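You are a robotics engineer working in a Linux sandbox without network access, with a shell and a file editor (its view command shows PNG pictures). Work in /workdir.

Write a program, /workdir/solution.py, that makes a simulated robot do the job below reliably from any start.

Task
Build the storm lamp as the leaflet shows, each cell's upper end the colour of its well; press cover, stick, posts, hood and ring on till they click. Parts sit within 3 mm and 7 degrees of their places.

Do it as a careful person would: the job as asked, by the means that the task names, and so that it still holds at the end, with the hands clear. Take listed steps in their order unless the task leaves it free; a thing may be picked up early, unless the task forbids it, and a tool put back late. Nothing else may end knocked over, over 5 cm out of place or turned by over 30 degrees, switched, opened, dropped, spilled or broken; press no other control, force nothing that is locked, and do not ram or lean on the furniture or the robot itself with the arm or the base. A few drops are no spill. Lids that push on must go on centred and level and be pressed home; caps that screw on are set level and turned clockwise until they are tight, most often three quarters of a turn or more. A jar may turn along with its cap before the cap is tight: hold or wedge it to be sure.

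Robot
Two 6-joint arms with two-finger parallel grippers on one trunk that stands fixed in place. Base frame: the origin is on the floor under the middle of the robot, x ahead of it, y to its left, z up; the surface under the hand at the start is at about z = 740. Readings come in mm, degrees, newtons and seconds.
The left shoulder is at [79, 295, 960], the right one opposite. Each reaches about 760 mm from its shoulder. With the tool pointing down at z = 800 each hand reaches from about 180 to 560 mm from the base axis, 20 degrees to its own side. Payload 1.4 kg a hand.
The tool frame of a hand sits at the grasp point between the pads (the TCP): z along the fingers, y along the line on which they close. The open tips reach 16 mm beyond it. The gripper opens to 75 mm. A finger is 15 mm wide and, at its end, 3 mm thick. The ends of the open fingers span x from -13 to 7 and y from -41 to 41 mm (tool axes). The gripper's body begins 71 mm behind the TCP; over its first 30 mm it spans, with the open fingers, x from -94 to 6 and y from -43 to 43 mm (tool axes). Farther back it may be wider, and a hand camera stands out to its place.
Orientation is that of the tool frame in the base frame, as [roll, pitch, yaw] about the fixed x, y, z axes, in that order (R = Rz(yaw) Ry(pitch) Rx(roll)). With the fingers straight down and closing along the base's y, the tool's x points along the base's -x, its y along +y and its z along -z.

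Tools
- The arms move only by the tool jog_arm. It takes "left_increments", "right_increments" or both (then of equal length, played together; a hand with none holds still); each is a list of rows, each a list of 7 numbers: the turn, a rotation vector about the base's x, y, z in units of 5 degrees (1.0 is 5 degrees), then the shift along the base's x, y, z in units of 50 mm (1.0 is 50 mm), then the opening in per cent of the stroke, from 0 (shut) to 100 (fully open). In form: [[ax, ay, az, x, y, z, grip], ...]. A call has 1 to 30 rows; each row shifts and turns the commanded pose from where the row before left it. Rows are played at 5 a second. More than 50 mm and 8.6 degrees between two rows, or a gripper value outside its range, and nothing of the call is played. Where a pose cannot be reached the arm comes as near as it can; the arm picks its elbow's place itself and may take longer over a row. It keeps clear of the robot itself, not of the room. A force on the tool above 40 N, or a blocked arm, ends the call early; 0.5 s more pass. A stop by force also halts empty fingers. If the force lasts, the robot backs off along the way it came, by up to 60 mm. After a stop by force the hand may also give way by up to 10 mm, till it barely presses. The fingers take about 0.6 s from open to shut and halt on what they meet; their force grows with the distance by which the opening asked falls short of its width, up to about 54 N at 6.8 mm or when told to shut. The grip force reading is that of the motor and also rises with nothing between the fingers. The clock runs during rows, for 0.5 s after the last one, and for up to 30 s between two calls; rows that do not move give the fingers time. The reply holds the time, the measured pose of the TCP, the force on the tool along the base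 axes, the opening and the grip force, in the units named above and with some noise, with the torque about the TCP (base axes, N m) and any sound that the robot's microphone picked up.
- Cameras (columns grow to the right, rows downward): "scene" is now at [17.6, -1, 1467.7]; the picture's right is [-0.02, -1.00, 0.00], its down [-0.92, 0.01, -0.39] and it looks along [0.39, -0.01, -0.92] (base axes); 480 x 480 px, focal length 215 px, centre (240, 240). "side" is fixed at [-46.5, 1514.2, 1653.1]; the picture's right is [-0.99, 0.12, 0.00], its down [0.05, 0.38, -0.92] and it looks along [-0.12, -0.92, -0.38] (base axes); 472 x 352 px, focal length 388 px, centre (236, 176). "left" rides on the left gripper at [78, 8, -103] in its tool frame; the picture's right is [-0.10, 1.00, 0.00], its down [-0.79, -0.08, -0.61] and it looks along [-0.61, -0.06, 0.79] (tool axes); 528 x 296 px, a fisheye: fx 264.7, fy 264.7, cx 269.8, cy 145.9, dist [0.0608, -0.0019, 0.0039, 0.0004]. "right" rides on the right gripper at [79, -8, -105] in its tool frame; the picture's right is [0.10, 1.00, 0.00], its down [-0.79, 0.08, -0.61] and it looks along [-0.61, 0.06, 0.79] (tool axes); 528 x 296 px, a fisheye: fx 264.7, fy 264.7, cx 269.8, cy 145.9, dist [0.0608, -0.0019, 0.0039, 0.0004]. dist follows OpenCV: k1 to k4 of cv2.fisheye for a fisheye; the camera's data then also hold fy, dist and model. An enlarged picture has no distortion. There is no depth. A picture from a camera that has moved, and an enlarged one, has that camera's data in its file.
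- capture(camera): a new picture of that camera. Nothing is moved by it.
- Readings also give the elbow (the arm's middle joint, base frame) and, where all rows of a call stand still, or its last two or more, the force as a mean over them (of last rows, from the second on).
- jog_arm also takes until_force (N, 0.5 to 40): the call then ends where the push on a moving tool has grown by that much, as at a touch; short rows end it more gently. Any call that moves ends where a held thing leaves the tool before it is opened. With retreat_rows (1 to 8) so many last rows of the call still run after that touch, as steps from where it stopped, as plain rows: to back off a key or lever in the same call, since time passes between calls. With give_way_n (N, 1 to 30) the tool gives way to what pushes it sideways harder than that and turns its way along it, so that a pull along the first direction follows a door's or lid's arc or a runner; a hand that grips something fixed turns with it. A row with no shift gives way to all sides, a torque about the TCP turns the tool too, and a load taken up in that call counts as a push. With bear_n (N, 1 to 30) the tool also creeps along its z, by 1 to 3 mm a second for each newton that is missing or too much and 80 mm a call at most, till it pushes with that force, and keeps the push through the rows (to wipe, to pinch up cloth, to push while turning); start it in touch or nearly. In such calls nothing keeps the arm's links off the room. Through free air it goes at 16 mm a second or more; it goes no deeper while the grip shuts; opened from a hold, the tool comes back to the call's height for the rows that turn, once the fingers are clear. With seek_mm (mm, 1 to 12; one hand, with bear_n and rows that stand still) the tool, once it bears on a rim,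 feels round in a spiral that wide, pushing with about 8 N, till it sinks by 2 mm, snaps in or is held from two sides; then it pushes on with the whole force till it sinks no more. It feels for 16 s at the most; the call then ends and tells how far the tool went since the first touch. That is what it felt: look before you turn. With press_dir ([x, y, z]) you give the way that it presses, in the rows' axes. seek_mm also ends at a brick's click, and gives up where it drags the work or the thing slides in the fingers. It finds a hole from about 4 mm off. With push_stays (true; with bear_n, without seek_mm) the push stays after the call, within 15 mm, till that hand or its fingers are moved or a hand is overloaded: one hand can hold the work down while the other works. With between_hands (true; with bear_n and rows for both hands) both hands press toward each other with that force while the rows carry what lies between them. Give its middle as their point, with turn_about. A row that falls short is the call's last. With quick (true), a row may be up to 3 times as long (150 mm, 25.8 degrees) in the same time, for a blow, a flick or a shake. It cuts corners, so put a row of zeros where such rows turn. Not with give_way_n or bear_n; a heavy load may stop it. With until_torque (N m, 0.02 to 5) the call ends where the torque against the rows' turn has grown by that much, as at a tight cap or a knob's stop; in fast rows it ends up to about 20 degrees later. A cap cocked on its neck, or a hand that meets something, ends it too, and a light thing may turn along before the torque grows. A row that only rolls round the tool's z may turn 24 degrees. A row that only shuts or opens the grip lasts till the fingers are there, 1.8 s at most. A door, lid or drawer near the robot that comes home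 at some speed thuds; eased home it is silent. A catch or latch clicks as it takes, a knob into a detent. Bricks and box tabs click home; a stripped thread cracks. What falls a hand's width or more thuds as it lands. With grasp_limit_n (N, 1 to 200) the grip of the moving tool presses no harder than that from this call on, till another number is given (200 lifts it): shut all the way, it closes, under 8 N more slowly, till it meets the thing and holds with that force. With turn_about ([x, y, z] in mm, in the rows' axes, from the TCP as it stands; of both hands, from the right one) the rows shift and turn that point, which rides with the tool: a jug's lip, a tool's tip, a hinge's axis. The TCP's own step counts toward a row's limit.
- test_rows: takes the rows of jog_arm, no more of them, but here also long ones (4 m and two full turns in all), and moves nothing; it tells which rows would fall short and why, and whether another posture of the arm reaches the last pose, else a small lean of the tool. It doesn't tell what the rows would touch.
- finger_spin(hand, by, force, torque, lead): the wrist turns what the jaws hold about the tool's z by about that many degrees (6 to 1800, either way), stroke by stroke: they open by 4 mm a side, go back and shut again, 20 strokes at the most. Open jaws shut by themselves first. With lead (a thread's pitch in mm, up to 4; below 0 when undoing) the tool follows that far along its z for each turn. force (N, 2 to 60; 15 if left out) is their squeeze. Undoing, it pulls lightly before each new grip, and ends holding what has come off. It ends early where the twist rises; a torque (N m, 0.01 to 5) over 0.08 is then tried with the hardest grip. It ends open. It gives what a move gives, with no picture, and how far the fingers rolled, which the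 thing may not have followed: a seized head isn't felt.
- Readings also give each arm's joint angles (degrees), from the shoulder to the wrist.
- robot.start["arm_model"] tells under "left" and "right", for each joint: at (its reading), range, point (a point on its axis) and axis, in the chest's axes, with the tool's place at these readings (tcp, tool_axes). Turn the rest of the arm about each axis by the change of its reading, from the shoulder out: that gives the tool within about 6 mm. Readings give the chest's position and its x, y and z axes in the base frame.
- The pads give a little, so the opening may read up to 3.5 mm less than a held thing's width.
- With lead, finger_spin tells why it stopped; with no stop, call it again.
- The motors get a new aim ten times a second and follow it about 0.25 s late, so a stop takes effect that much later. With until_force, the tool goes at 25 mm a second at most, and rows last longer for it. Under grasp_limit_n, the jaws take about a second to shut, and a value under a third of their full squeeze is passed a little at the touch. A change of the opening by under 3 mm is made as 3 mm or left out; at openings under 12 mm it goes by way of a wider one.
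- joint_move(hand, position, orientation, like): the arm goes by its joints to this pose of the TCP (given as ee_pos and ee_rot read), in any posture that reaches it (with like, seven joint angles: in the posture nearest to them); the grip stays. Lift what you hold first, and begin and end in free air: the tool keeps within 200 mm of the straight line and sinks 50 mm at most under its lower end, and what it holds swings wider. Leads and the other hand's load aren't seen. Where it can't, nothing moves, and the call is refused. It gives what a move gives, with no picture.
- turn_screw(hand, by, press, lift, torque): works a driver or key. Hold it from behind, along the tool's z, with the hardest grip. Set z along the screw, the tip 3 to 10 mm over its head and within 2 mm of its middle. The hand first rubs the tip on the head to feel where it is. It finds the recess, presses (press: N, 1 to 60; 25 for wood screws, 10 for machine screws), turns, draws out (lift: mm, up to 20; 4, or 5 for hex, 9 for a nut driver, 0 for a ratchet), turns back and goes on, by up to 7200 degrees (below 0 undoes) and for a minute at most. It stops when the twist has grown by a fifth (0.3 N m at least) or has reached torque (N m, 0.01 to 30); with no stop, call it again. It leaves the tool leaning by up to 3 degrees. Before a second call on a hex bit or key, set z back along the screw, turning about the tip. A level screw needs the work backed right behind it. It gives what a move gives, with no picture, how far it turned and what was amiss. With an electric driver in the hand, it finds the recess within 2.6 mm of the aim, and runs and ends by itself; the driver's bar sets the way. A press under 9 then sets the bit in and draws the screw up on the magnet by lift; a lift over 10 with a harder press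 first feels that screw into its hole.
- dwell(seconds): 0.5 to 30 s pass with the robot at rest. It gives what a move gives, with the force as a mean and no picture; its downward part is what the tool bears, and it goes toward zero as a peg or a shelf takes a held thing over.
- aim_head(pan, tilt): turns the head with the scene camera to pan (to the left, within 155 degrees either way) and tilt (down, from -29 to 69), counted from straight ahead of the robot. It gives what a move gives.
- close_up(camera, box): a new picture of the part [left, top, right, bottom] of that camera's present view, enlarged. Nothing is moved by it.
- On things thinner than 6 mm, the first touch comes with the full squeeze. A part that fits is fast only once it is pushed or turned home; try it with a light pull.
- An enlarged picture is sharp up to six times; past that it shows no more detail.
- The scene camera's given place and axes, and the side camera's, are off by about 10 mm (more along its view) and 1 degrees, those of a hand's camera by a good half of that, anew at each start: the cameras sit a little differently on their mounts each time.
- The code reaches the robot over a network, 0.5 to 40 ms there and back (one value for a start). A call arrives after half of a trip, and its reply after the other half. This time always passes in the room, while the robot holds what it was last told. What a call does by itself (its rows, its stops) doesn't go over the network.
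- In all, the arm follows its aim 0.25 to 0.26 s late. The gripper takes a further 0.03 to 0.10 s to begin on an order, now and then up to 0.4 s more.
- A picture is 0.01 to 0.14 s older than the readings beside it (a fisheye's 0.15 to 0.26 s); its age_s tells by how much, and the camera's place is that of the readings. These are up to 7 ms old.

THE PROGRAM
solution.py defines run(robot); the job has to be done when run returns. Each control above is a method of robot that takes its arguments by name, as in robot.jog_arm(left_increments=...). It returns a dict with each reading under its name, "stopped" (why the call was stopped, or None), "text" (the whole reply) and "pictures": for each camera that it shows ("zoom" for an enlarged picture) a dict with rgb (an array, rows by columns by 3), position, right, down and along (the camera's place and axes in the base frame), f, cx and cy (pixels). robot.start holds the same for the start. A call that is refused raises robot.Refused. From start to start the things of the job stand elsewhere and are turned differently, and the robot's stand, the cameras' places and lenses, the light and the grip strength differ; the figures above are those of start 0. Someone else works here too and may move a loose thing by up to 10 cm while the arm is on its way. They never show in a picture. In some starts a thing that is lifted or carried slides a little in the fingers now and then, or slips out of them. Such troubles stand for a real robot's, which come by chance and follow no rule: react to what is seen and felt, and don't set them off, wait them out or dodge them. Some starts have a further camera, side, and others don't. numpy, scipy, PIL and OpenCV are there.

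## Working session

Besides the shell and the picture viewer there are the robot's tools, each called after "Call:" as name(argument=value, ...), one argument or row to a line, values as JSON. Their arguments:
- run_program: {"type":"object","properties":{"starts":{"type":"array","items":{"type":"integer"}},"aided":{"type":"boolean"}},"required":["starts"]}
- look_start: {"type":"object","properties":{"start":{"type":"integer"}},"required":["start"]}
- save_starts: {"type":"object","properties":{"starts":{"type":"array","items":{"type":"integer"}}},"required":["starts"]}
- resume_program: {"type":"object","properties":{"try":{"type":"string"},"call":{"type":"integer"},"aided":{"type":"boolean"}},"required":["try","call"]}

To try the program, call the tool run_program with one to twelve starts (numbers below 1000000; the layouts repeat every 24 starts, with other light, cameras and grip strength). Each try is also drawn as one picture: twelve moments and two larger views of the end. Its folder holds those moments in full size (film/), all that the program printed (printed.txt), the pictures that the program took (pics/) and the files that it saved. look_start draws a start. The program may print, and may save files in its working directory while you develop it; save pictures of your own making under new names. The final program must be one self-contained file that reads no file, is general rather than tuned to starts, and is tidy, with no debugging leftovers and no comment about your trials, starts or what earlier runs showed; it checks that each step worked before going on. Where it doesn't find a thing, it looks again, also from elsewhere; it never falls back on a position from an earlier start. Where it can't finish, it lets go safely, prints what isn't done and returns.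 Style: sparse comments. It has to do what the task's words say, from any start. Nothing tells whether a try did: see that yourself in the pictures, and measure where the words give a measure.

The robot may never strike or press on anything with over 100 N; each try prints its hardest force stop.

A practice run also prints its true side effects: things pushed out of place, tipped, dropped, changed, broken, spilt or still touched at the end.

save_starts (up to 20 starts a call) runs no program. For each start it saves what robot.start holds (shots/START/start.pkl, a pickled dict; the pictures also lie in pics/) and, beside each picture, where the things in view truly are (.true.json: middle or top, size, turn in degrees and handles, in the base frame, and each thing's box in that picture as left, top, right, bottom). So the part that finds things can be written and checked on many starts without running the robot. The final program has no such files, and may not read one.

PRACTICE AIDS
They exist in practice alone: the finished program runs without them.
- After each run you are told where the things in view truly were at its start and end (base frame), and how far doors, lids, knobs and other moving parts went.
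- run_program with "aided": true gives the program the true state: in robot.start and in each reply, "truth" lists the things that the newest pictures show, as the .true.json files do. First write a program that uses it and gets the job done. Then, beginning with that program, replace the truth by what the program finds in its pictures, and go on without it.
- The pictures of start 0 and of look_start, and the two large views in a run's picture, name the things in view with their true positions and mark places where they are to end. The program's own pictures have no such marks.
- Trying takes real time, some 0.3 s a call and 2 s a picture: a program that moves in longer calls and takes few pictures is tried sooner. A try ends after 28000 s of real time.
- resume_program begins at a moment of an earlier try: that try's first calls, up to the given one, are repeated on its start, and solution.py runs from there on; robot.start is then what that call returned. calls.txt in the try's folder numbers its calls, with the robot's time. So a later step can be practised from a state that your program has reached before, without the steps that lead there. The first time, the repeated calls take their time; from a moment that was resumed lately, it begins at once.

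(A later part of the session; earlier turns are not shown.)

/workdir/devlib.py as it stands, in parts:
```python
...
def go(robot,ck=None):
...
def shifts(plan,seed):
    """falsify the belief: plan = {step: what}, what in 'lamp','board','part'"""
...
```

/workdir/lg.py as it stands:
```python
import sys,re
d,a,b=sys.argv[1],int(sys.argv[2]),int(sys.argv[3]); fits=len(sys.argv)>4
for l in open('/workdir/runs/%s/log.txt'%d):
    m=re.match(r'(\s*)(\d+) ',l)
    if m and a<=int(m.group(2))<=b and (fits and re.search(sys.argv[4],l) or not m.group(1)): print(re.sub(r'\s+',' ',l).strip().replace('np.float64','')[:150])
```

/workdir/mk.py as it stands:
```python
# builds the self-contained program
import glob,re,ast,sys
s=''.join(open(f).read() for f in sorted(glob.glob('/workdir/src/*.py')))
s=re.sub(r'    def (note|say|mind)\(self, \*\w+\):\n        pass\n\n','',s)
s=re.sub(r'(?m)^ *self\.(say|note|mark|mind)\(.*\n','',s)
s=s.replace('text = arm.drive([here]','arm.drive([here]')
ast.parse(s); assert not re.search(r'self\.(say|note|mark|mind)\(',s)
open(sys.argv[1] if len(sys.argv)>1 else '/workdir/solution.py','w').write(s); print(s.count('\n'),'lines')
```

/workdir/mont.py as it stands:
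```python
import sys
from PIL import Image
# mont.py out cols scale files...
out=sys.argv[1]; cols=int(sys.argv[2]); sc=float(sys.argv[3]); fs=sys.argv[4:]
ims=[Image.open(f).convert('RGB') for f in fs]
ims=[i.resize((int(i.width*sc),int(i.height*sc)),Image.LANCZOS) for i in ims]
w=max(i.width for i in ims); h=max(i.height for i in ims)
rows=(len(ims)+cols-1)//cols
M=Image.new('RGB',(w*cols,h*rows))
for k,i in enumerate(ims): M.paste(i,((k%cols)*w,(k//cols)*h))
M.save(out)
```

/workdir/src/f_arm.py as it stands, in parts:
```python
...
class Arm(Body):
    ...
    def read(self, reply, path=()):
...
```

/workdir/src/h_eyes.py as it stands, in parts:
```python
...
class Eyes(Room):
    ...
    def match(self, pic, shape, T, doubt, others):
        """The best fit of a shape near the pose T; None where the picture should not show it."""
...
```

```bash
cd /workdir && cat > solution.py <<'EOF'
import sys; sys.path.insert(0,'/workdir')
from devlib import *
def run(robot):
    if robot.start.get('truth'):
        seed=int(abs(robot.start['left_ee_pos'][0]*10+robot.start['right_ee_pos'][1]*70))
        plans=[{0:'lamp',1:'board',2:'lamp',4:'part',5:'lamp',6:'part',8:'board',10:'part',11:'lamp'},
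               {0:'board',1:'lamp',3:'part',4:'lamp',5:'board',7:'part',8:'lamp',10:'lamp',11:'part'}]
        print('plan',seed%2); shifts(plans[seed%2],seed)
    go(robot)
EOF
OMP_NUM_THREADS=1 timeout 200 python t4.py 3 | cut -c1-200; python mk.py /tmp/built.py
```

```text
2230 linesTraceback (most recent call last):
  File "/workdir/t4.py", line 27, in <module>
    t=time.time(); j=M(Link(Mock(st))); j.st=st; j.out=[]; j.prepare(); j.build(); j.withdraw()
                                                                        ~~~~~~~^^
  File "/tmp/_lamp_1000.py", line 2230, in build
    self.persist(lambda: self.fit(part, seats), "the %s is not home" % part.kind)
    ~~~~~~~~~~~~^^^^^^^^^^^^^^^^^^^^^^^^^^^^^^^^^^^^^^^^^^^^^^^^^^^^^^^^^^^^^^^^^
  File "/workdir/t4.py", line 17, in persist
    try: super().persist(work,f)
         ~~~~~~~~~~~~~~~^^^^^^^^
  File "/tmp/_lamp_1000.py", line 2182, in persist
    if work():
       ~~~~^^
  File "/tmp/_lamp_1000.py", line 2230, in <lambda>
    self.persist(lambda: self.fit(part, seats), "the %s is not home" % part.kind)
                         ~~~~~~~~^^^^^^^^^^^^^
  File "/tmp/_lamp_1000.py", line 2192, in fit
    arm = self.push_home(part) if part.parent is self.host(part) else self.bring(part, seats)
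                                                                      ~~~~~~~~~~^^^^^^^^^^^^^
  File "/tmp/_lamp_1000.py", line 2125, in bring
    self.put_in(arm)
    ~~~~~~~~~~~^^^^^
  File "/tmp/_lamp_1000.py", line 2041, in put_in
    self.line_up(arm, high, 2)
    ~~~~~~~~~~~~^^^^^^^^^^^^^^
  File "/tmp/_lamp_1000.py", line 1984, in line_up
    lamp_seen, part_seen = self.watch(arm, part)
                           ~~~~~~~~~~^^^^^^^^^^^
  File "/tmp/_lamp_1000.py", line 1968, in watch
    score = self.sense(pic, host)
  File "/tmp/_lamp_1000.py", line 1188, in sense
    camera, is_hand = pic.arm.camera, body in self.arms
                      ^^^^^^^
AttributeError: 'NoneType' object has no attribute 'arm'
```

Call:
run_program(
  starts=[5,10,17,21],
)

```text
start 5: the program ran to its end; ended at 1354 s after 824 calls; force stops 0; side effects: none; picture: runs/037_start5/film.png
truly, at the start (base frame, mm): lamp base middle [501.0, -60.0, 757.0], turned -87.0 degrees; lamp cell middle [371.0, -30.0, 765.0], turned -120.0 degrees; lamp cell middle [511.0, 301.0, 765.0], turned -34.0 degrees; lamp cell middle [363.0, 66.0, 770.0], turned 87.0 degrees; lamp cell middle [428.0, 62.0, 770.0], turned 87.0 degrees; reflector middle [461.0, -384.0, 753.0], turned -162.0 degrees; clear globe middle [586.0, -309.0, 784.0], turned 178.0 degrees; cell cover middle [372.0, -223.0, 770.0], turned -109.0 degrees; light stick middle [567.0, 134.0, 781.0], turned -93.0 degrees; guard post middle [502.0, 138.0, 798.0], turned -93.0 degrees; guard post middle [498.0, 58.0, 798.0], turned -93.0 degrees; lamp hood middle [540.0, -195.0, 756.0], turned -40.0 degrees; carrying ring middle [416.0, 250.0, 748.0], turned -53.0 degrees; lamp parts board middle [465.0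, 100.0, 749.0], turned -93.0 degrees; cross divider middle [360.0, 435.0, 782.0], turned -90.0 degrees; cross divider middle [412.0, 435.0, 782.0], turned -90.0 degrees
truly, at the end (base frame, mm): lamp base middle [496.0, -61.0, 757.0], turned -82.0 degrees; lamp cell middle [477.0, -45.0, 771.0], turned -128.0 degrees; lamp cell middle [517.0, -77.0, 771.0], turned -87.0 degrees; lamp cell middle [481.0, -81.0, 771.0], turned 64.0 degrees; lamp cell middle [513.0, -41.0, 771.0], turned 95.0 degrees; clear globe middle [497.0, -61.0, 851.0], turned -160.0 degrees; cell cover middle [497.0, -61.0, 796.0], turned -83.0 degrees; light stick middle [497.0, -61.0, 850.0], turned -128.0 degrees; guard post middle [492.0, -22.0, 856.0], turned -128.0 degrees; guard post middle [502.0, -100.0, 856.0], turned -38.0 degrees; lamp hood middle [497.0, -61.0, 912.0], turned -83.0 degrees; carrying ring middle [497.0, -61.0, 949.0], turned -83.0 degrees; cross divider middle [360.0, 435.0, 782.0], turned -90.0 degrees; cross divider middle [412.0, 435.0, 782.0], turned -90.0 degrees; cross divider middle [464.0, 435.0, 782.0], turned -90.0 degrees; short mould wall middle [520.0, 435.0, 771.0], turned -90.0 degrees
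DONE 819
troubles: ['95 TROUBLE the black cell is not where it should be']

start 10: the program ran to its end; ended at 1236 s after 739 calls; force stops 0; side effects: none; picture: runs/037_start10/film.png
truly, at the start (base frame, mm): lamp base middle [421.0, -94.0, 757.0], turned -74.0 degrees; lamp cell middle [303.0, 153.0, 765.0], turned -131.0 degrees; lamp cell middle [232.0, 213.0, 765.0], turned -97.0 degrees; lamp cell middle [265.0, 20.0, 770.0], turned 90.0 degrees; lamp cell middle [330.0, 20.0, 770.0], turned 90.0 degrees; reflector middle [446.0, -378.0, 753.0], turned -117.0 degrees; clear globe middle [270.0, -454.0, 784.0], turned 98.0 degrees; cell cover middle [263.0, -264.0, 770.0], turned 23.0 degrees; light stick middle [465.0, 100.0, 781.0], turned -90.0 degrees; guard post middle [400.0, 100.0, 798.0], turned -90.0 degrees; guard post middle [400.0, 20.0, 798.0], turned -90.0 degrees; lamp hood middle [455.0, -229.0, 756.0], turned -179.0 degrees; carrying ring middle [468.0, 189.0, 748.0], turned -32.0 degrees; lamp parts board middle [365.0, 60.0, 749.0], turned -90.0 degrees; cross divider middle [312.0, 385.0, 782.0], turned -90.0 degrees; cross divider middle [260.0, 385.0, 782.0], turned -90.0 degrees
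truly, at the end (base frame, mm): lamp base middle [420.0, -95.0, 757.0], turned -73.0 degrees; lamp cell middle [398.0, -82.0, 771.0], turned 156.0 degrees; lamp cell middle [444.0, -107.0, 771.0], turned 117.0 degrees; lamp cell middle [409.0, -118.0, 771.0], turned 62.0 degrees; lamp cell middle [434.0, -72.0, 771.0], turned 62.0 degrees; reflector middle [421.0, -94.0, 819.0], turned -85.0 degrees; clear globe middle [422.0, -94.0, 851.0], turned -144.0 degrees; cell cover middle [421.0, -94.0, 796.0], turned -73.0 degrees; light stick middle [421.0, -94.0, 850.0], turned -44.0 degrees; guard post middle [410.0, -57.0, 856.0], turned -28.0 degrees; guard post middle [432.0, -132.0, 856.0], turned 167.0 degrees; lamp hood middle [421.0, -94.0, 912.0], turned -73.0 degrees; carrying ring middle [421.0, -94.0, 949.0], turned -74.0 degrees; cross divider middle [364.0, 385.0, 782.0], turned -90.0 degrees; short mould wall middle [420.0, 385.0, 771.0], turned -90.0 degrees; cross divider middle [312.0, 385.0, 782.0], turned -90.0 degrees
DONE 734
troubles: ['459 TROUBLE the globe is not where it should be']

start 17: the program ran to its end; ended at 1275 s after 788 calls; force stops 1, the hardest at 40 N; side effects: none; picture: runs/037_start17/film.png
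truly, at the start (base frame, mm): lamp base middle [543.0, -43.0, 757.0], turned -12.0 degrees; lamp cell middle [491.0, 305.0, 765.0], turned -101.0 degrees; lamp cell middle [383.0, 255.0, 765.0], turned -146.0 degrees; lamp cell middle [365.0, 70.0, 770.0], turned 90.0 degrees; lamp cell middle [430.0, 70.0, 770.0], turned 90.0 degrees; reflector middle [508.0, -332.0, 753.0], turned 62.0 degrees; clear globe middle [412.0, -389.0, 784.0], turned 172.0 degrees; cell cover middle [374.0, -139.0, 770.0], turned -136.0 degrees; light stick middle [565.0, 150.0, 781.0], turned -90.0 degrees; guard post middle [500.0, 150.0, 798.0], turned -90.0 degrees; guard post middle [500.0, 70.0, 798.0], turned -90.0 degrees; lamp hood middle [535.0, -197.0, 756.0], turned -44.0 degrees; carrying ring middle [562.0, 210.0, 748.0], turned -82.0 degrees; lamp parts board middle [465.0, 110.0, 749.0], turned -90.0 degrees; cross divider middle [360.0, 435.0, 782.0], turned -90.0 degrees; cross divider middle [412.0, 435.0, 782.0], turned -90.0 degrees
truly, at the end (base frame, mm): lamp base middle [539.0, -42.0, 757.0], turned -11.0 degrees; lamp cell middle [560.0, -27.0, 771.0], turned 173.0 degrees; lamp cell middle [517.0, -56.0, 771.0], turned 175.0 degrees; lamp cell middle [554.0, -63.0, 771.0], turned 65.0 degrees; lamp cell middle [524.0, -20.0, 771.0], turned 79.0 degrees; reflector middle [539.0, -42.0, 819.0], turned 112.0 degrees; clear globe middle [538.0, -42.0, 851.0], turned -153.0 degrees; cell cover middle [539.0, -41.0, 796.0], turned -11.0 degrees; light stick middle [539.0, -41.0, 850.0], turned -101.0 degrees; guard post middle [500.0, -34.0, 856.0], turned -86.0 degrees; guard post middle [577.0, -49.0, 856.0], turned -131.0 degrees; lamp hood middle [539.0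, -41.0, 912.0], turned -11.0 degrees; carrying ring middle [539.0, -41.0, 949.0], turned -11.0 degrees; cross divider middle [360.0, 435.0, 782.0], turned -90.0 degrees; cross divider middle [412.0, 435.0, 782.0], turned -90.0 degrees; cross divider middle [464.0, 435.0, 782.0], turned -90.0 degrees
DONE 783
troubles: []

start 21: the program ran to its end; ended at 1314 s after 833 calls; force stops 0; side effects: none; picture: runs/037_start21/film.png
truly, at the start (base frame, mm): lamp base middle [320.0, -6.0, 757.0], turned 104.0 degrees; lamp cell middle [342.0, 336.0, 765.0], turned 107.0 degrees; lamp cell middle [257.0, 304.0, 765.0], turned 172.0 degrees; lamp cell middle [215.0, 120.0, 770.0], turned 90.0 degrees; lamp cell middle [280.0, 120.0, 770.0], turned 90.0 degrees; reflector middle [351.0, -352.0, 753.0], turned 164.0 degrees; clear globe middle [403.0, -270.0, 784.0], turned 175.0 degrees; cell cover middle [235.0, -151.0, 770.0], turned -121.0 degrees; light stick middle [415.0, 200.0, 781.0], turned -90.0 degrees; guard post middle [350.0, 200.0, 798.0], turned -90.0 degrees; guard post middle [350.0, 120.0, 798.0], turned -90.0 degrees; lamp hood middle [395.0, -149.0, 756.0], turned -38.0 degrees; carrying ring middle [375.0, 267.0, 748.0], turned -116.0 degrees; lamp parts board middle [315.0, 160.0, 749.0], turned -90.0 degrees; storm lamp leaflet middle [574.0, 2.0, 873.0], turned -90.0 degrees; cross divider middle [314.0, 485.0, 782.0], turned -90.0 degrees
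truly, at the end (base frame, mm): lamp base middle [319.0, -5.0, 757.0], turned 105.0 degrees; lamp cell middle [341.0, -19.0, 771.0], turned 121.0 degrees; lamp cell middle [296.0, 8.0, 771.0], turned 19.0 degrees; lamp cell middle [332.0, 18.0, 771.0], turned 43.0 degrees; lamp cell middle [306.0, -28.0, 771.0], turned 75.0 degrees; reflector middle [319.0, -6.0, 819.0], turned 148.0 degrees; clear globe middle [319.0, -7.0, 851.0], turned -142.0 degrees; cell cover middle [319.0, -5.0, 796.0], turned 105.0 degrees; light stick middle [319.0, -5.0, 850.0], turned -18.0 degrees; guard post middle [329.0, -44.0, 856.0], turned -150.0 degrees; guard post middle [308.0, 33.0, 856.0], turned -135.0 degrees; lamp hood middle [319.0, -5.0, 912.0], turned -75.0 degrees; carrying ring middle [319.0, -5.0, 949.0], turned -76.0 degrees; skimming bowl leaflet middle [576.0, -435.0, 873.0], turned 90.0 degrees; short mould wall middle [370.0, 485.0, 771.0], turned -90.0 degrees; cross divider middle [314.0, 485.0, 782.0], turned -90.0 degrees
DONE 828
troubles: []
```

Call:
run_program(
  starts=[12,14,15,16],
  aided=true,
)

```text
start 12: the program ran to its end; ended at 1411 s after 828 calls; force stops 0; side effects: none; picture: runs/038_start12/film.png
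truly, at the start (base frame, mm): lamp base middle [434.0, -49.0, 757.0], turned -59.0 degrees; lamp cell middle [308.0, 239.0, 765.0], turned 48.0 degrees; lamp cell middle [336.0, 20.0, 765.0], turned 133.0 degrees; lamp cell middle [277.0, 87.0, 770.0], turned 92.0 degrees; lamp cell middle [342.0, 90.0, 770.0], turned 92.0 degrees; reflector middle [248.0, -323.0, 753.0], turned 168.0 degrees; clear globe middle [478.0, -296.0, 784.0], turned -88.0 degrees; cell cover middle [352.0, -429.0, 770.0], turned 172.0 degrees; light stick middle [474.0, 174.0, 781.0], turned -88.0 degrees; guard post middle [409.0, 172.0, 798.0], turned -88.0 degrees; guard post middle [412.0, 92.0, 798.0], turned -88.0 degrees; lamp hood middle [364.0, -199.0, 756.0], turned -74.0 degrees; carrying ring middle [263.0, -57.0, 748.0], turned 129.0 degrees; lamp parts board middle [375.0, 131.0, 749.0], turned -88.0 degrees; storm lamp leaflet middle [624.0, -48.0, 873.0], turned -90.0 degrees; cross divider middle [312.0, 435.0, 782.0], turned -90.0 degrees
truly, at the end (base frame, mm): lamp base middle [434.0, -49.0, 757.0], turned -59.0 degrees; lamp cell middle [460.0, -55.0, 771.0], turned -10.0 degrees; lamp cell middle [440.0, -23.0, 771.0], turned 158.0 degrees; lamp cell middle [428.0, -74.0, 771.0], turned 19.0 degrees; lamp cell middle [409.0, -43.0, 771.0], turned 98.0 degrees; clear globe middle [434.0, -48.0, 851.0], turned -74.0 degrees; cell cover middle [434.0, -49.0, 796.0], turned -60.0 degrees; light stick middle [434.0, -48.0, 850.0], turned -118.0 degrees; guard post middle [409.0, 173.0, 798.0], turned -88.0 degrees; guard post middle [424.0, 17.0, 745.0], turned 139.0 degrees; lamp hood middle [364.0, -199.0, 756.0], turned -74.0 degrees; carrying ring middle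 [263.0, -57.0, 748.0], turned 129.0 degrees; cross divider middle [364.0, 435.0, 782.0], turned -90.0 degrees; short mould wall middle [420.0, 435.0, 771.0], turned -90.0 degrees; cross divider middle [312.0, 435.0, 782.0], turned -90.0 degrees; short mould wall middle [478.0, 435.0, 771.0], turned -90.0 degrees
plan 1
FAILED 808 the post is not home: the lamp is lost
troubles: ['209 TROUBLE the black cell is not where it should be', '247 TROUBLE the base is not where it should be', '445 TROUBLE the base is not where it should be', '491 TROUBLE the stick is not where it should be', '632 TROUBLE the globe is not where it should be', "702 TROUBLE out of the right arm's reach"]

start 14: the program ran to its end; ended at 3606 s after 1937 calls; force stops 0; side effects: none; picture: runs/038_start14/film.png
truly, at the start (base frame, mm): lamp base middle [489.0, -60.0, 757.0], turned -90.0 degrees; lamp cell middle [327.0, -82.0, 765.0], turned -88.0 degrees; lamp cell middle [407.0, -18.0, 765.0], turned -154.0 degrees; lamp cell middle [343.0, 76.0, 770.0], turned 97.0 degrees; lamp cell middle [407.0, 84.0, 770.0], turned 97.0 degrees; reflector middle [451.0, -371.0, 753.0], turned -169.0 degrees; clear globe middle [575.0, -335.0, 784.0], turned -87.0 degrees; cell cover middle [386.0, -227.0, 770.0], turned -123.0 degrees; light stick middle [531.0, 181.0, 781.0], turned -83.0 degrees; guard post middle [466.0, 173.0, 798.0], turned -83.0 degrees; guard post middle [477.0, 93.0, 798.0], turned -83.0 degrees; lamp hood middle [540.0, -195.0, 756.0], turned -40.0 degrees; carrying ring middle [582.0, -48.0, 748.0], turned 88.0 degrees; lamp parts board middle [437.0, 129.0, 749.0], turned -83.0 degrees; cross divider middle [360.0, 435.0, 782.0], turned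 -90.0 degrees; cross divider middle [412.0, 435.0, 782.0], turned -90.0 degrees
truly, at the end (base frame, mm): lamp base middle [528.0, -81.0, 757.0], turned -133.0 degrees; lamp cell middle [530.0, -108.0, 771.0], turned -102.0 degrees; lamp cell middle [528.0, -55.0, 771.0], turned 117.0 degrees; lamp cell middle [555.0, -81.0, 771.0], turned 46.0 degrees; lamp cell middle [503.0, -82.0, 771.0], turned 39.0 degrees; reflector middle [529.0, -82.0, 819.0], turned -153.0 degrees; clear globe middle [529.0, -82.0, 851.0], turned -72.0 degrees; cell cover middle [529.0, -81.0, 796.0], turned -134.0 degrees; light stick middle [529.0, -81.0, 850.0], turned -156.0 degrees; guard post middle [556.0, -53.0, 856.0], turned -74.0 degrees; guard post middle [502.0, -110.0, 856.0], turned -73.0 degrees; lamp hood middle [529.0, -81.0, 912.0], turned -134.0 degrees; carrying ring middle [42.0, 179.0, 54.0], turned 78.0 degrees; cross divider middle [360.0, 435.0, 782.0], turned -90.0 degrees; cross divider middle [412.0, 435.0, 782.0], turned -90.0 degrees; cross divider middle [464.0, 435.0, 782.0], turned -90.0 degrees
plan 1
FAILED 1931 the ring is not home: the ring is lost
troubles: ['93 TROUBLE the ring sits badly in the fingers', '109 TROUBLE the ring is not where it should be', '123 TROUBLE the black cell is not where it should be', '207 TROUBLE the base is not where it should be', '302 TROUBLE the red cell is not where it should be', "399 TROUBLE out of the right arm's reach"]

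start 15: the program ran to its end; ended at 1591 s after 916 calls; force stops 0; side effects: none; picture: runs/038_start15/film.png
truly, at the start (base frame, mm): lamp base middle [367.0, -66.0, 757.0], turned -84.0 degrees; lamp cell middle [293.0, 208.0, 765.0], turned 39.0 degrees; lamp cell middle [240.0, -62.0, 765.0], turned -141.0 degrees; lamp cell middle [238.0, 57.0, 770.0], turned 90.0 degrees; lamp cell middle [303.0, 58.0, 770.0], turned 90.0 degrees; reflector middle [475.0, -265.0, 753.0], turned -107.0 degrees; clear globe middle [372.0, -359.0, 784.0], turned -45.0 degrees; cell cover middle [260.0, -396.0, 770.0], turned -166.0 degrees; light stick middle [438.0, 138.0, 781.0], turned -90.0 degrees; guard post middle [373.0, 138.0, 798.0], turned -90.0 degrees; guard post middle [373.0, 58.0, 798.0], turned -90.0 degrees; lamp hood middle [344.0, -206.0, 756.0], turned 57.0 degrees; carrying ring middle [469.0, -100.0, 748.0], turned -114.0 degrees; lamp parts board middle [338.0, 98.0, 749.0], turned -90.0 degrees; storm lamp leaflet middle [624.0, -48.0, 873.0], turned -90.0 degrees; cross divider middle [260.0, 435.0, 782.0], turned -90.0 degrees
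truly, at the end (base frame, mm): lamp base middle [367.0, -66.0, 757.0], turned -85.0 degrees; lamp cell middle [388.0, -83.0, 771.0], turned 75.0 degrees; lamp cell middle [348.0, -49.0, 771.0], turned -47.0 degrees; lamp cell middle [385.0, -46.0, 771.0], turned 66.0 degrees; lamp cell middle [351.0, -86.0, 771.0], turned 21.0 degrees; reflector middle [368.0, -66.0, 819.0], turned -42.0 degrees; clear globe middle [369.0, -66.0, 851.0], turned 5.0 degrees; cell cover middle [368.0, -66.0, 796.0], turned -85.0 degrees; light stick middle [368.0, -66.0, 850.0], turned -84.0 degrees; guard post middle [364.0, -27.0, 856.0], turned -159.0 degrees; guard post middle [371.0, -105.0, 856.0], turned -154.0 degrees; lamp hood middle [368.0, -66.0, 912.0], turned 95.0 degrees; carrying ring middle [269.0, -228.0, 772.0], turned -175.0 degrees; cross divider middle [364.0, 435.0, 782.0], turned -90.0 degrees; short mould wall middle [420.0, 435.0, 771.0], turned -90.0 degrees; cross divider middle [312.0, 435.0, 782.0], turned -90.0 degrees
plan 0
FAILED 897 the ring is not home: out of the right arm's reach
troubles: ['127 TROUBLE the base is not where it should be', '175 TROUBLE the black cell is not where it should be', '252 TROUBLE the base is not where it should be', '302 TROUBLE the red cell is not where it should be', '367 TROUBLE the cover is not where it should be', '444 TROUBLE the cover is not where it should be']

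start 16: the program ran to its end; ended at 1533 s after 916 calls; force stops 0; side effects: none; picture: runs/038_start16/film.png
truly, at the start (base frame, mm): lamp base middle [383.0, -112.0, 757.0], turned -87.0 degrees; lamp cell middle [401.0, 169.0, 765.0], turned 6.0 degrees; lamp cell middle [456.0, 159.0, 765.0], turned -80.0 degrees; lamp cell middle [265.0, 20.0, 770.0], turned 90.0 degrees; lamp cell middle [330.0, 20.0, 770.0], turned 90.0 degrees; reflector middle [336.0, -471.0, 753.0], turned 26.0 degrees; clear globe middle [455.0, -431.0, 784.0], turned 81.0 degrees; cell cover middle [266.0, -261.0, 770.0], turned -120.0 degrees; light stick middle [465.0, 100.0, 781.0], turned -90.0 degrees; guard post middle [400.0, 100.0, 798.0], turned -90.0 degrees; guard post middle [400.0, 20.0, 798.0], turned -90.0 degrees; lamp hood middle [436.0, -264.0, 756.0], turned -46.0 degrees; carrying ring middle [286.0, -53.0, 748.0], turned -131.0 degrees; cross divider middle [312.0, 385.0, 782.0], turned -90.0 degrees; cross divider middle [260.0, 385.0, 782.0], turned -90.0 degrees; cross divider middle [364.0, 385.0, 782.0], turned -90.0 degrees
truly, at the end (base frame, mm): lamp base middle [381.0, -113.0, 757.0], turned -87.0 degrees; lamp cell middle [362.0, -95.0, 771.0], turned -36.0 degrees; lamp cell middle [401.0, -130.0, 771.0], turned 164.0 degrees; lamp cell middle [399.0, -93.0, 771.0], turned 64.0 degrees; lamp cell middle [364.0, -132.0, 771.0], turned 33.0 degrees; reflector middle [382.0, -112.0, 819.0], turned 120.0 degrees; clear globe middle [382.0, -112.0, 851.0], turned 115.0 degrees; cell cover middle [382.0, -113.0, 796.0], turned -87.0 degrees; light stick middle [382.0, -113.0, 850.0], turned -146.0 degrees; guard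 post middle [380.0, -73.0, 856.0], turned -147.0 degrees; guard post middle [384.0, -152.0, 856.0], turned -12.0 degrees; lamp hood middle [382.0, -113.0, 912.0], turned -87.0 degrees; carrying ring middle [382.0, -113.0, 949.0], turned -88.0 degrees; cross divider middle [364.0, 385.0, 782.0], turned -90.0 degrees; short mould wall middle [420.0, 385.0, 771.0], turned -90.0 degrees; cross divider middle [312.0, 385.0, 782.0], turned -90.0 degrees
plan 0
DONE 911
troubles: ['127 TROUBLE the base is not where it should be', '191 TROUBLE the black cell is not where it should be', "270 TROUBLE out of the left arm's reach", "272 TROUBLE out of the left arm's reach", '295 TROUBLE the base is not where it should be', '403 TROUBLE the cover is not where it should be']
```

```bash
cd /workdir; python lg.py 037_start5 80 112 | grep -v " view " | cut -c1-135; python lg.py 037_start10 440 475 | grep -v " view " | cut -c1-135; grep -B6 -A4 STOP runs/037_start17/log.txt | grep -v score | cut -c1-200; echo; python lg.py 038_start12 690 810 | grep -v " view " | cut -c1-135
```

```text
91 width 24.10
95 STOP stopped in row 10 (right hand): the held thing left the tool; the commanded pose is now the measured one
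95 TROUBLE the black cell is not where it should be
100 find black cell [485.9 -5.5] 0.45
103 inspect black cell [(0.05), (0.05)] black cell
108 inspect black cell [(0.56), (0.32)] black cell
108 plan black cell 2.06 right 10.00
442 off [ 0.7 0.1 52.2 -0. 0.2 0.1] [ 1.5 1.3 -0.3]
445 off [-0.5 0. 23.9 -0. 0.5 0.1] [0. 1.1 0.6]
448 off [-0.2 -0. 11.8 -0. 0.1 0. ] [ 0.1 -0.2 -1.6]
451 off [-0.3 -0.1 -0.1 -0. -0. -0. ] [-0.2 0.9 1.8]
455 off [-0.3 -0.2 -0. -0. 0. -0. ] [2.8 1.5 0.1]
455 left at [-0.3 -0.1 -0. -0. 0. -0. ] False
455 ===== s7 t=143
455 plan globe 0.61 right 19.97
459 TROUBLE the globe is not where it should be
464 find globe [ 268.8 -454.1] 0.56
467 inspect globe [(0.62)] globe
467 plan globe 3.89 right 39.98
423   off [-0.1  0.1  8.7 -0.1 -1.2 -0.2] [ 4.9 -3.5  2.8]
424 press 6 [-2.5  0.5  6.1  0.2 -0.3 -0.3] [-3.4  3.1  1.9] 
425 press 12 [-5.   0.2  0.9  0.3  0.7 -0.4] [-0.2  0.1  8.7] 
426 STOP stopped in row 9 (left hand): the arm was blocked; the commanded pose is now the measured one
426 press 18 [-2.3  0.1  2.7  0.3  0.  -0.3] [ 1.5 -1.2 16.4] stopped in row 9 (left hand): the arm was blocked; the commanded pose is now the measured one
427 STOP heard: snap | stopped in row 8 (left hand): the force on the tool passed its limit at 40 N (the readings are from after the 
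427 press 24 [-1.7 -0.1 -0.6  0.6  0.6 -0.3] [-1.3 -0.1 25. ] heard: snap | stopped in row 8 (left hand): the force on the tool passed its limit at 40 N (the readings are from after the 
--
705   off [ 0.3  0.   4.1  0.  -0.   0. ] [-3.3 -1.1 -3.2]
706 press 6 [ 1.3  1.4 -0.4  0.3 -0.2 -0.1] [4.2 1.2 5.6] 
707 press 12 [ 1.   1.8 -2.2  0.4 -0.1 -0.2] [ 3.1  0.9 13. ] 
708 press 18 [ 2.8  2.6 -4.   0.7 -0.5 -0.1] [ 1.7 -0.1 17.3] 
709 STOP heard: snap | stopped in row 8 (right hand): the arm was blocked; the commanded pose is now the measured one
709 press 24 [ 1.7 -0.3 -1.6 -0.1 -0.2  0.1] [-3.8 -1.7 22. ] heard: snap | stopped in row 8 (right hand): the arm was blocked; the commanded pose is now the measured one
--
772   off [ 0.1  0.3  9.4 -0.   0.1 -0.1] [1.1 0.2 2.1]
773 press 6 [-2.4 -2.6  2.5 -0.7  0.7 -0.1] [1.8 1.1 2.8] 
774 press 12 [-1.3 -2.3 -1.2 -0.6  0.4 -0.2] [ 1.5  1.2 12.4] 
775 STOP stopped in row 8 (right hand): the arm was blocked; the commanded pose is now the measured one
775 press 18 [-0.1 -0.1  0.4  0.2 -0.3 -0. ] [-3.3 -1.1 16.5] stopped in row 8 (right hand): the arm was blocked; the commanded pose is now the measured one
776 STOP heard: snap | stopped in row 9 (right hand): the arm was blocked; the commanded pose is now the measured one
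776 press 24 [-0.8 -0.7 -0.5 -0.1  0.1 -0. ] [ 1.9  0.2 23.6] heard: snap | stopped in row 9 (right hand): the arm was blocked; the commanded pose is now the measured one

700 width 8.40
702 INJECT shift cover [-51.1 79.6 0. ] -32.43
702 TROUBLE out of the right arm's reach
703 TROUBLE out of the right arm's reach
704 TROUBLE out of the right arm's reach
705 TROUBLE out of the right arm's reach
717 TROUBLE the post is not where it should be
723 find board [377.5 132.7] 0.49
726 inspect board [(0.47)] board
729 find post [413.1 93.5] 0.38 0.49 [456.8 123.9 824.4] 64.93
732 pin post 1 [464.5 92.5 833.7] 49.70
737 pin post 1 [464.5 92.5 833.7] 49.70
742 pin post 1 [464.5 92.5 833.7] 49.70
745 inspect post [(0.22)] post
750 inspect post [] None
755 inspect post [(0.36)] post
755 plan post 2.01 left 10.41
766 width 8.40
778 off [-3. -0.8 27.7 -0.3 0.4 0.1] [-4.1 4. -2.5]
778 TROUBLE the cover is not where it should be
794 TROUBLE the lamp is lost
808 TROUBLE the lamp is lost
```

```bash
cd /workdir && python lg.py 038_start14 70 125 'ring' | grep -v " view " | cut -c1-135; echo ...; python lg.py 038_start14 395 1940 | grep  "TROUBLE\|=====\|INJECT\|plan\|relay\|TRUTH\|STOP" | cut -c1-135 | head -80
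```

```text
71 inspect black cell [(0.25), (0.38)] black cell
71 relay ring inf 8.78 [383.9 -92. 754.2]
77 r ring score 0.40 n 283 sur 1 [ 1.5 -0.2 -1.4 0.3 0.4 -0.4]
79 r ring score 0.36 n 183 sur 2 [ 0.9 0.8 1. 0.1 -0.2 0.2]
82 r ring score 0.24 n 67 sur 26 [-0. 3.1 0.9 1.4 1.5 2.4]
85 TRUTH carrying ring [590.0, -47.0, 751.0] 87
85 width 18.50
86 TRUTH carrying ring [588.0, -48.0, 784.0] 87
87 r ring score 0.10 n 216 sur -1 [-0.9 -4.3 1.2 -4.5 2.7 -1.5]
88 r ring score 0.29 n 143 sur 17 [-4.6 -3.9 0.6 17.2 3. -0.2]
92 r ring score 0.07 n 156 sur -1 [-1.1 5.6 -4.9 -1.8 0.2 -1.2]
93 r ring score 0.12 n 121 sur -1 [-1.1 10.2 -2.5 2.5 -5. 2.4]
93 TROUBLE the ring sits badly in the fingers
102 r ring score 0.13 n 217 sur -1 [ 8.3 -6.9 -15. -0.2 1.6 -3.3]
103 r ring score 0.30 n 167 sur 162 [ 16.8 -6.6 -14.1 3. 2.7 4.7]
104 TRUTH carrying ring [516.0, -306.0, 789.0] 66
109 r ring score 0.22 n 169 sur 27 [-13.8 7.7 14.8 0.5 -2.8 3.4]
109 TROUBLE the ring is not where it should be
113 find ring [ 496.1 -296.8] 0.20 0.45 [ 511.5 -312.7 748.2] 100.83
116 r ring score 0.41 n 168 sur 0 [ 3.7 1.7 -3.6 0.4 -0.2 -0.2]
116 pin ring 1 [ 508. -310.7 750.5] 101.17
119 r ring score 0.49 n 268 sur 7 [-5.5 2.1 -2.7 -0.2 -0.8 0.2]
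119 pin ring 2 [ 507.8 -312.4 753.1] 100.94
119 relay ring 16.65 9.37 [ 412.4 -134.6 754.2]
119 ===== s0 t=108
119 INJECT shift board [ 9.3 -63. 0. ] -10.92
119 plan black cell 0.39 right 19.91
123 TROUBLE the black cell is not where it should be
...
399 INJECT shift base [12.5 69.6 0. ] 1.58
399 TROUBLE out of the right arm's reach
401 TROUBLE out of the right arm's reach
414 plan cover 4.03 right 30.01
434 TROUBLE the base is not where it should be
476 ===== s5 t=168
476 INJECT shift board [ 21. -81.8 0. ] -4.62
476 plan stick 9.06 right 50.01
482 TROUBLE the stick is not where it should be
501 plan stick 11.22 left 49.82
554 STOP stopped in row 7 (left hand): the arm was blocked; the commanded pose is now the measured one
555 STOP stopped in row 8 (left hand): the arm was blocked; the commanded pose is now the measured one
556 STOP heard: snap | stopped in row 9 (left hand): the arm was blocked; the commanded pose is now the measured one
563 ===== s6 t=178
563 plan reflector 1.25 right 29.99
614 ===== s7 t=186
614 INJECT shift globe [-90.4 -29.2 0. ] 40.86
614 plan globe 1.26 right 30.07
618 TROUBLE the globe is not where it should be
626 plan globe 2.48 right 29.86
670 ===== s8 t=193
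670 plan post 4.76 right 30.03
687 INJECT shift cover [-57.6 -50.7 0. ] 36.97
696 TROUBLE the cover is not where it should be
742 ===== s9 t=204
742 plan post 9.80 right 40.05
803 ===== s10 t=213
803 plan hood 4.81 right 30.07
817 INJECT shift cover [-89.8 12.6 0. ] -4.58
828 TROUBLE the cover is not where it should be
886 ===== s11 t=227
886 INJECT shift ring [ 1.4 77.5 0. ] 48.14
886 relay ring 15.71 9.78 [378. -42. 754.2]
886 plan ring 15.68 right 20.00
891 TROUBLE the ring is not where it should be
899 relay ring 16.41 9.67 [348.7 -52.8 754.2]
899 plan ring 15.73 right 21.48
913 TRUTH carrying ring [537.0, -301.0, 787.0] 97
914 plan pass 26.84 left 51.62 [ 293. -17.3 1096.6]
933 STOP heard: thud | stopped in row 2 (left hand): the held thing left the tool; the commanded pose is now the measured one
937 TROUBLE the ring is not where it should be
1130 TROUBLE the ring is lost
1144 plan ring 21.94 left 25.87
1149 TROUBLE the ring is not where it should be
1342 TROUBLE the ring is lost
1561 TROUBLE the ring is lost
1748 TROUBLE the ring is lost
1931 TROUBLE the ring is lost
```

```bash
cd /workdir && python lg.py 038_start14 905 937 'ring' | grep -v " view " | cut -c1-135; python lg.py 037_start10 455 462 '.' | cut -c1-135; python lg.py 038_start12 705 718 '.' | cut -c1-135;  python lg.py 038_start12 778 795 '.' | cut -c1-135; cd runs/038_start14/ov; ls | awk '$1>"0915" && $1<"0934"' | tr '\n' ' '
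```

```text
906 r ring score 0.38 n 318 sur 2 [-1.3 0.1 -0.8 0. -0. -0.5]
909 r ring score 0.33 n 304 sur 463 [-2.1 0.1 0.2 -0.1 0.2 8.7]
912 width 18.50
913 TRUTH carrying ring [537.0, -301.0, 787.0] 97
914 r ring score 0.27 n 210 sur 3 [-0.1 -1.5 2.2 -3.3 0.7 1.5]
914 plan pass 26.84 left 51.62 [ 293. -17.3 1096.6]
918 r ring score 0.23 n 213 sur 1 [-0. -0.7 1. -0.5 0.1 0.9]
921 r ring score 0.18 n 171 sur -1 [ 0. -0.3 0.5 -0.2 -0.1 0.6]
922 l ring score 0.16 n 223 sur -1 [ 1.6 -0.7 -1. 0.4 -0.7 0.9]
925 r ring score 0.18 n 171 sur -1 [ 0. -0.4 0.8 -0.4 -0.1 0.1]
926 l ring score 0.19 n 255 sur -1 [ 0. 0.4 -0.1 0.4 -0.1 0.4]
929 r ring score 0.16 n 170 sur -1 [ 0. -0.1 0.2 -0.1 0. 0.3]
930 l ring score 0.21 n 254 sur 2 [ 0.8 0.4 0.3 -0.5 -0.2 0.2]
932 width 39.10
933 STOP heard: thud | stopped in row 2 (left hand): the held thing left the tool; the commanded pose is now the measured one
937 TROUBLE the ring is not where it should be
455 l cover score 0.41 n 694 sur 2 [ 0.8 0. 0.1 -0. -0. -0.2]
455 l stick score 0.46 n 116 sur 2 [ 0.4 0.3 0.4 -0.4 -0.4 0. ]
455 l reflector score 0.45 n 180 sur 0 [ 0.1 0.6 0.3 -0.2 -0.1 0. ]
455 off [-0.3 -0.2 -0. -0. 0. -0. ] [2.8 1.5 0.1]
455 left at [-0.3 -0.1 -0. -0. 0. -0. ] False
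455 ===== s7 t=143
455 plan globe 0.61 right 19.97
459 r globe score 0.03 n 340 sur -1 [-7.4 -5.8 1.2 2.3 -1.8 -0. ]
459 TROUBLE the globe is not where it should be
461 view 82 1.20
705 TROUBLE out of the right arm's reach
711 r post score 0.37 n 34 sur 0 [-0.4 0.1 0.2 0.3 0. -0.3]
717 TROUBLE the post is not where it should be
778 r cover score 0.07 n 328 sur -1 [ 5.9 6.8 11.2 -1.4 0.4 1.8]
778 r post score 0.38 n 76 sur 2 [ 1.6 3.4 -0.3 0.1 -0.1 -0.2]
778 off [-3. -0.8 27.7 -0.3 0.4 0.1] [-4.1 4. -2.5]
778 TROUBLE the cover is not where it should be
783 view 108 1.31
787 view 113 1.13
791 view 142 1.19
794 TROUBLE the lamp is lost
795 view 117 1.12
0918.jpg 0921.jpg 0922.jpg 0925.jpg 0926.jpg 0929.jpg 0930.jpg 
```

```bash
cd /workdir && R=runs/038_start14/ov; python mont.py pics/a.png 4 0.7 $R/0077.jpg $R/0082.jpg $R/0088.jpg $R/0093.jpg $R/0918.jpg $R/0926.jpg $R/0929.jpg $R/0930.jpg; python - <<'EOF'
import re,glob,collections,numpy as np
W=collections.defaultdict(list); 
for f in sorted(glob.glob('/workdir/runs/03[578]*/log.txt')+glob.glob('/workdir/runs/029*/log.txt')):
    L=open(f).read().split('\n'); kind=None; sc=[]
    for l in L:
        m=re.match(r'\d+ (plan|relay) (\w+)',l)
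        if m: kind=m.group(2); sc=[]
        m=re.match(r'\s+\d+ [lr] ring score ([\d.]+)',l)
        if m: sc.append(float(m.group(1)))
        m=re.match(r'\d+ width ([\d.]+)',l)
        if m:
            W[kind].append(float(m.group(1)))
            if kind=='pass': print(f[14:26],m.group(1),sc[-6:])
for k,v in W.items(): print(k,np.percentile(v,[0,5,50,95,100]).round(1))
EOF
```

```text
029_start13/ 42.90 [0.28, 0.29, 0.39, 0.31, 0.36, 0.29]
029_start14/ 42.50 [0.52, 0.27, 0.53, 0.36, 0.54, 0.36]
029_start17/ 24.00 []
029_start17/ 42.50 [0.58, 0.22, 0.58, 0.21, 0.59, 0.24]
029_start2/l 42.50 [0.49, 0.21, 0.49, 0.21, 0.49, 0.22]
029_start20/ 42.50 [0.64, 0.25, 0.64, 0.24, 0.64, 0.27]
029_start23/ 41.00 [0.27, 0.28, 0.35, 0.42, 0.27, 0.37]
035_start48/ 42.50 [0.66, 0.2, 0.67, 0.18, 0.66, 0.19]
035_start49/ 42.50 [0.58, 0.27, 0.57, 0.24, 0.53, 0.24]
035_start50/ 42.90 [0.57, 0.2, 0.57, 0.16, 0.53, 0.18]
035_start51/ 42.30 [0.63, 0.29, 0.63, 0.28, 0.56, 0.28]
035_start52/ 42.50 [0.61, 0.26, 0.6, 0.26, 0.56, 0.25]
035_start53/ 42.30 [0.59, 0.22, 0.6, 0.25, 0.59, 0.24]
035_start54/ 42.60 [0.52, 0.22, 0.5, 0.2, 0.47, 0.18]
035_start55/ 42.30 [0.51, 0.16, 0.51, 0.17, 0.5, 0.18]
035_start56/ 42.40 [0.52, 0.18, 0.52, 0.17, 0.51, 0.16]
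035_start57/ 42.50 [0.5, 0.21, 0.48, 0.22, 0.45, 0.2]
035_start58/ 42.60 [0.69, 0.26, 0.67, 0.25, 0.64, 0.26]
035_start59/ 42.50 [0.47, 0.17, 0.47, 0.2, 0.47, 0.19]
037_start10/ 42.40 [0.66, 0.3, 0.65, 0.26, 0.62, 0.23]
037_start17/ 41.10 [0.59, 0.24, 0.59, 0.23, 0.58, 0.23]
037_start21/ 42.50 [0.54, 0.26, 0.53, 0.22, 0.5, 0.23]
037_start5/l 24.10 []
037_start5/l 43.00 [0.61, 0.18, 0.61, 0.16, 0.61, 0.18]
038_start14/ 39.10 [0.18, 0.16, 0.18, 0.19, 0.16, 0.21]
038_start15/ 42.40 [0.47, 0.19, 0.46, 0.2, 0.48, 0.19]
038_start16/ 42.40 [0.62, 0.21, 0.61, 0.23, 0.58, 0.24]
ring [18.3 18.4 18.6 20.4 40.8]
black [24.1 24.1 24.3 24.5 24.5]
red [24.1 24.1 24.3 24.5 24.5]
cover [22.5 22.7 22.9 23.1 23.1]
stick [14.4 14.4 14.8 15.  15. ]
reflector [30.4 30.4 31.  31.1 31.2]
globe [56.6 56.6 57.  57.4 57.4]
post [8.3 8.3 8.4 8.6 8.6]
hood [36.5 36.5 36.9 37.1 37.2]
pass [24.  28.6 42.5 42.9 43. ]
```

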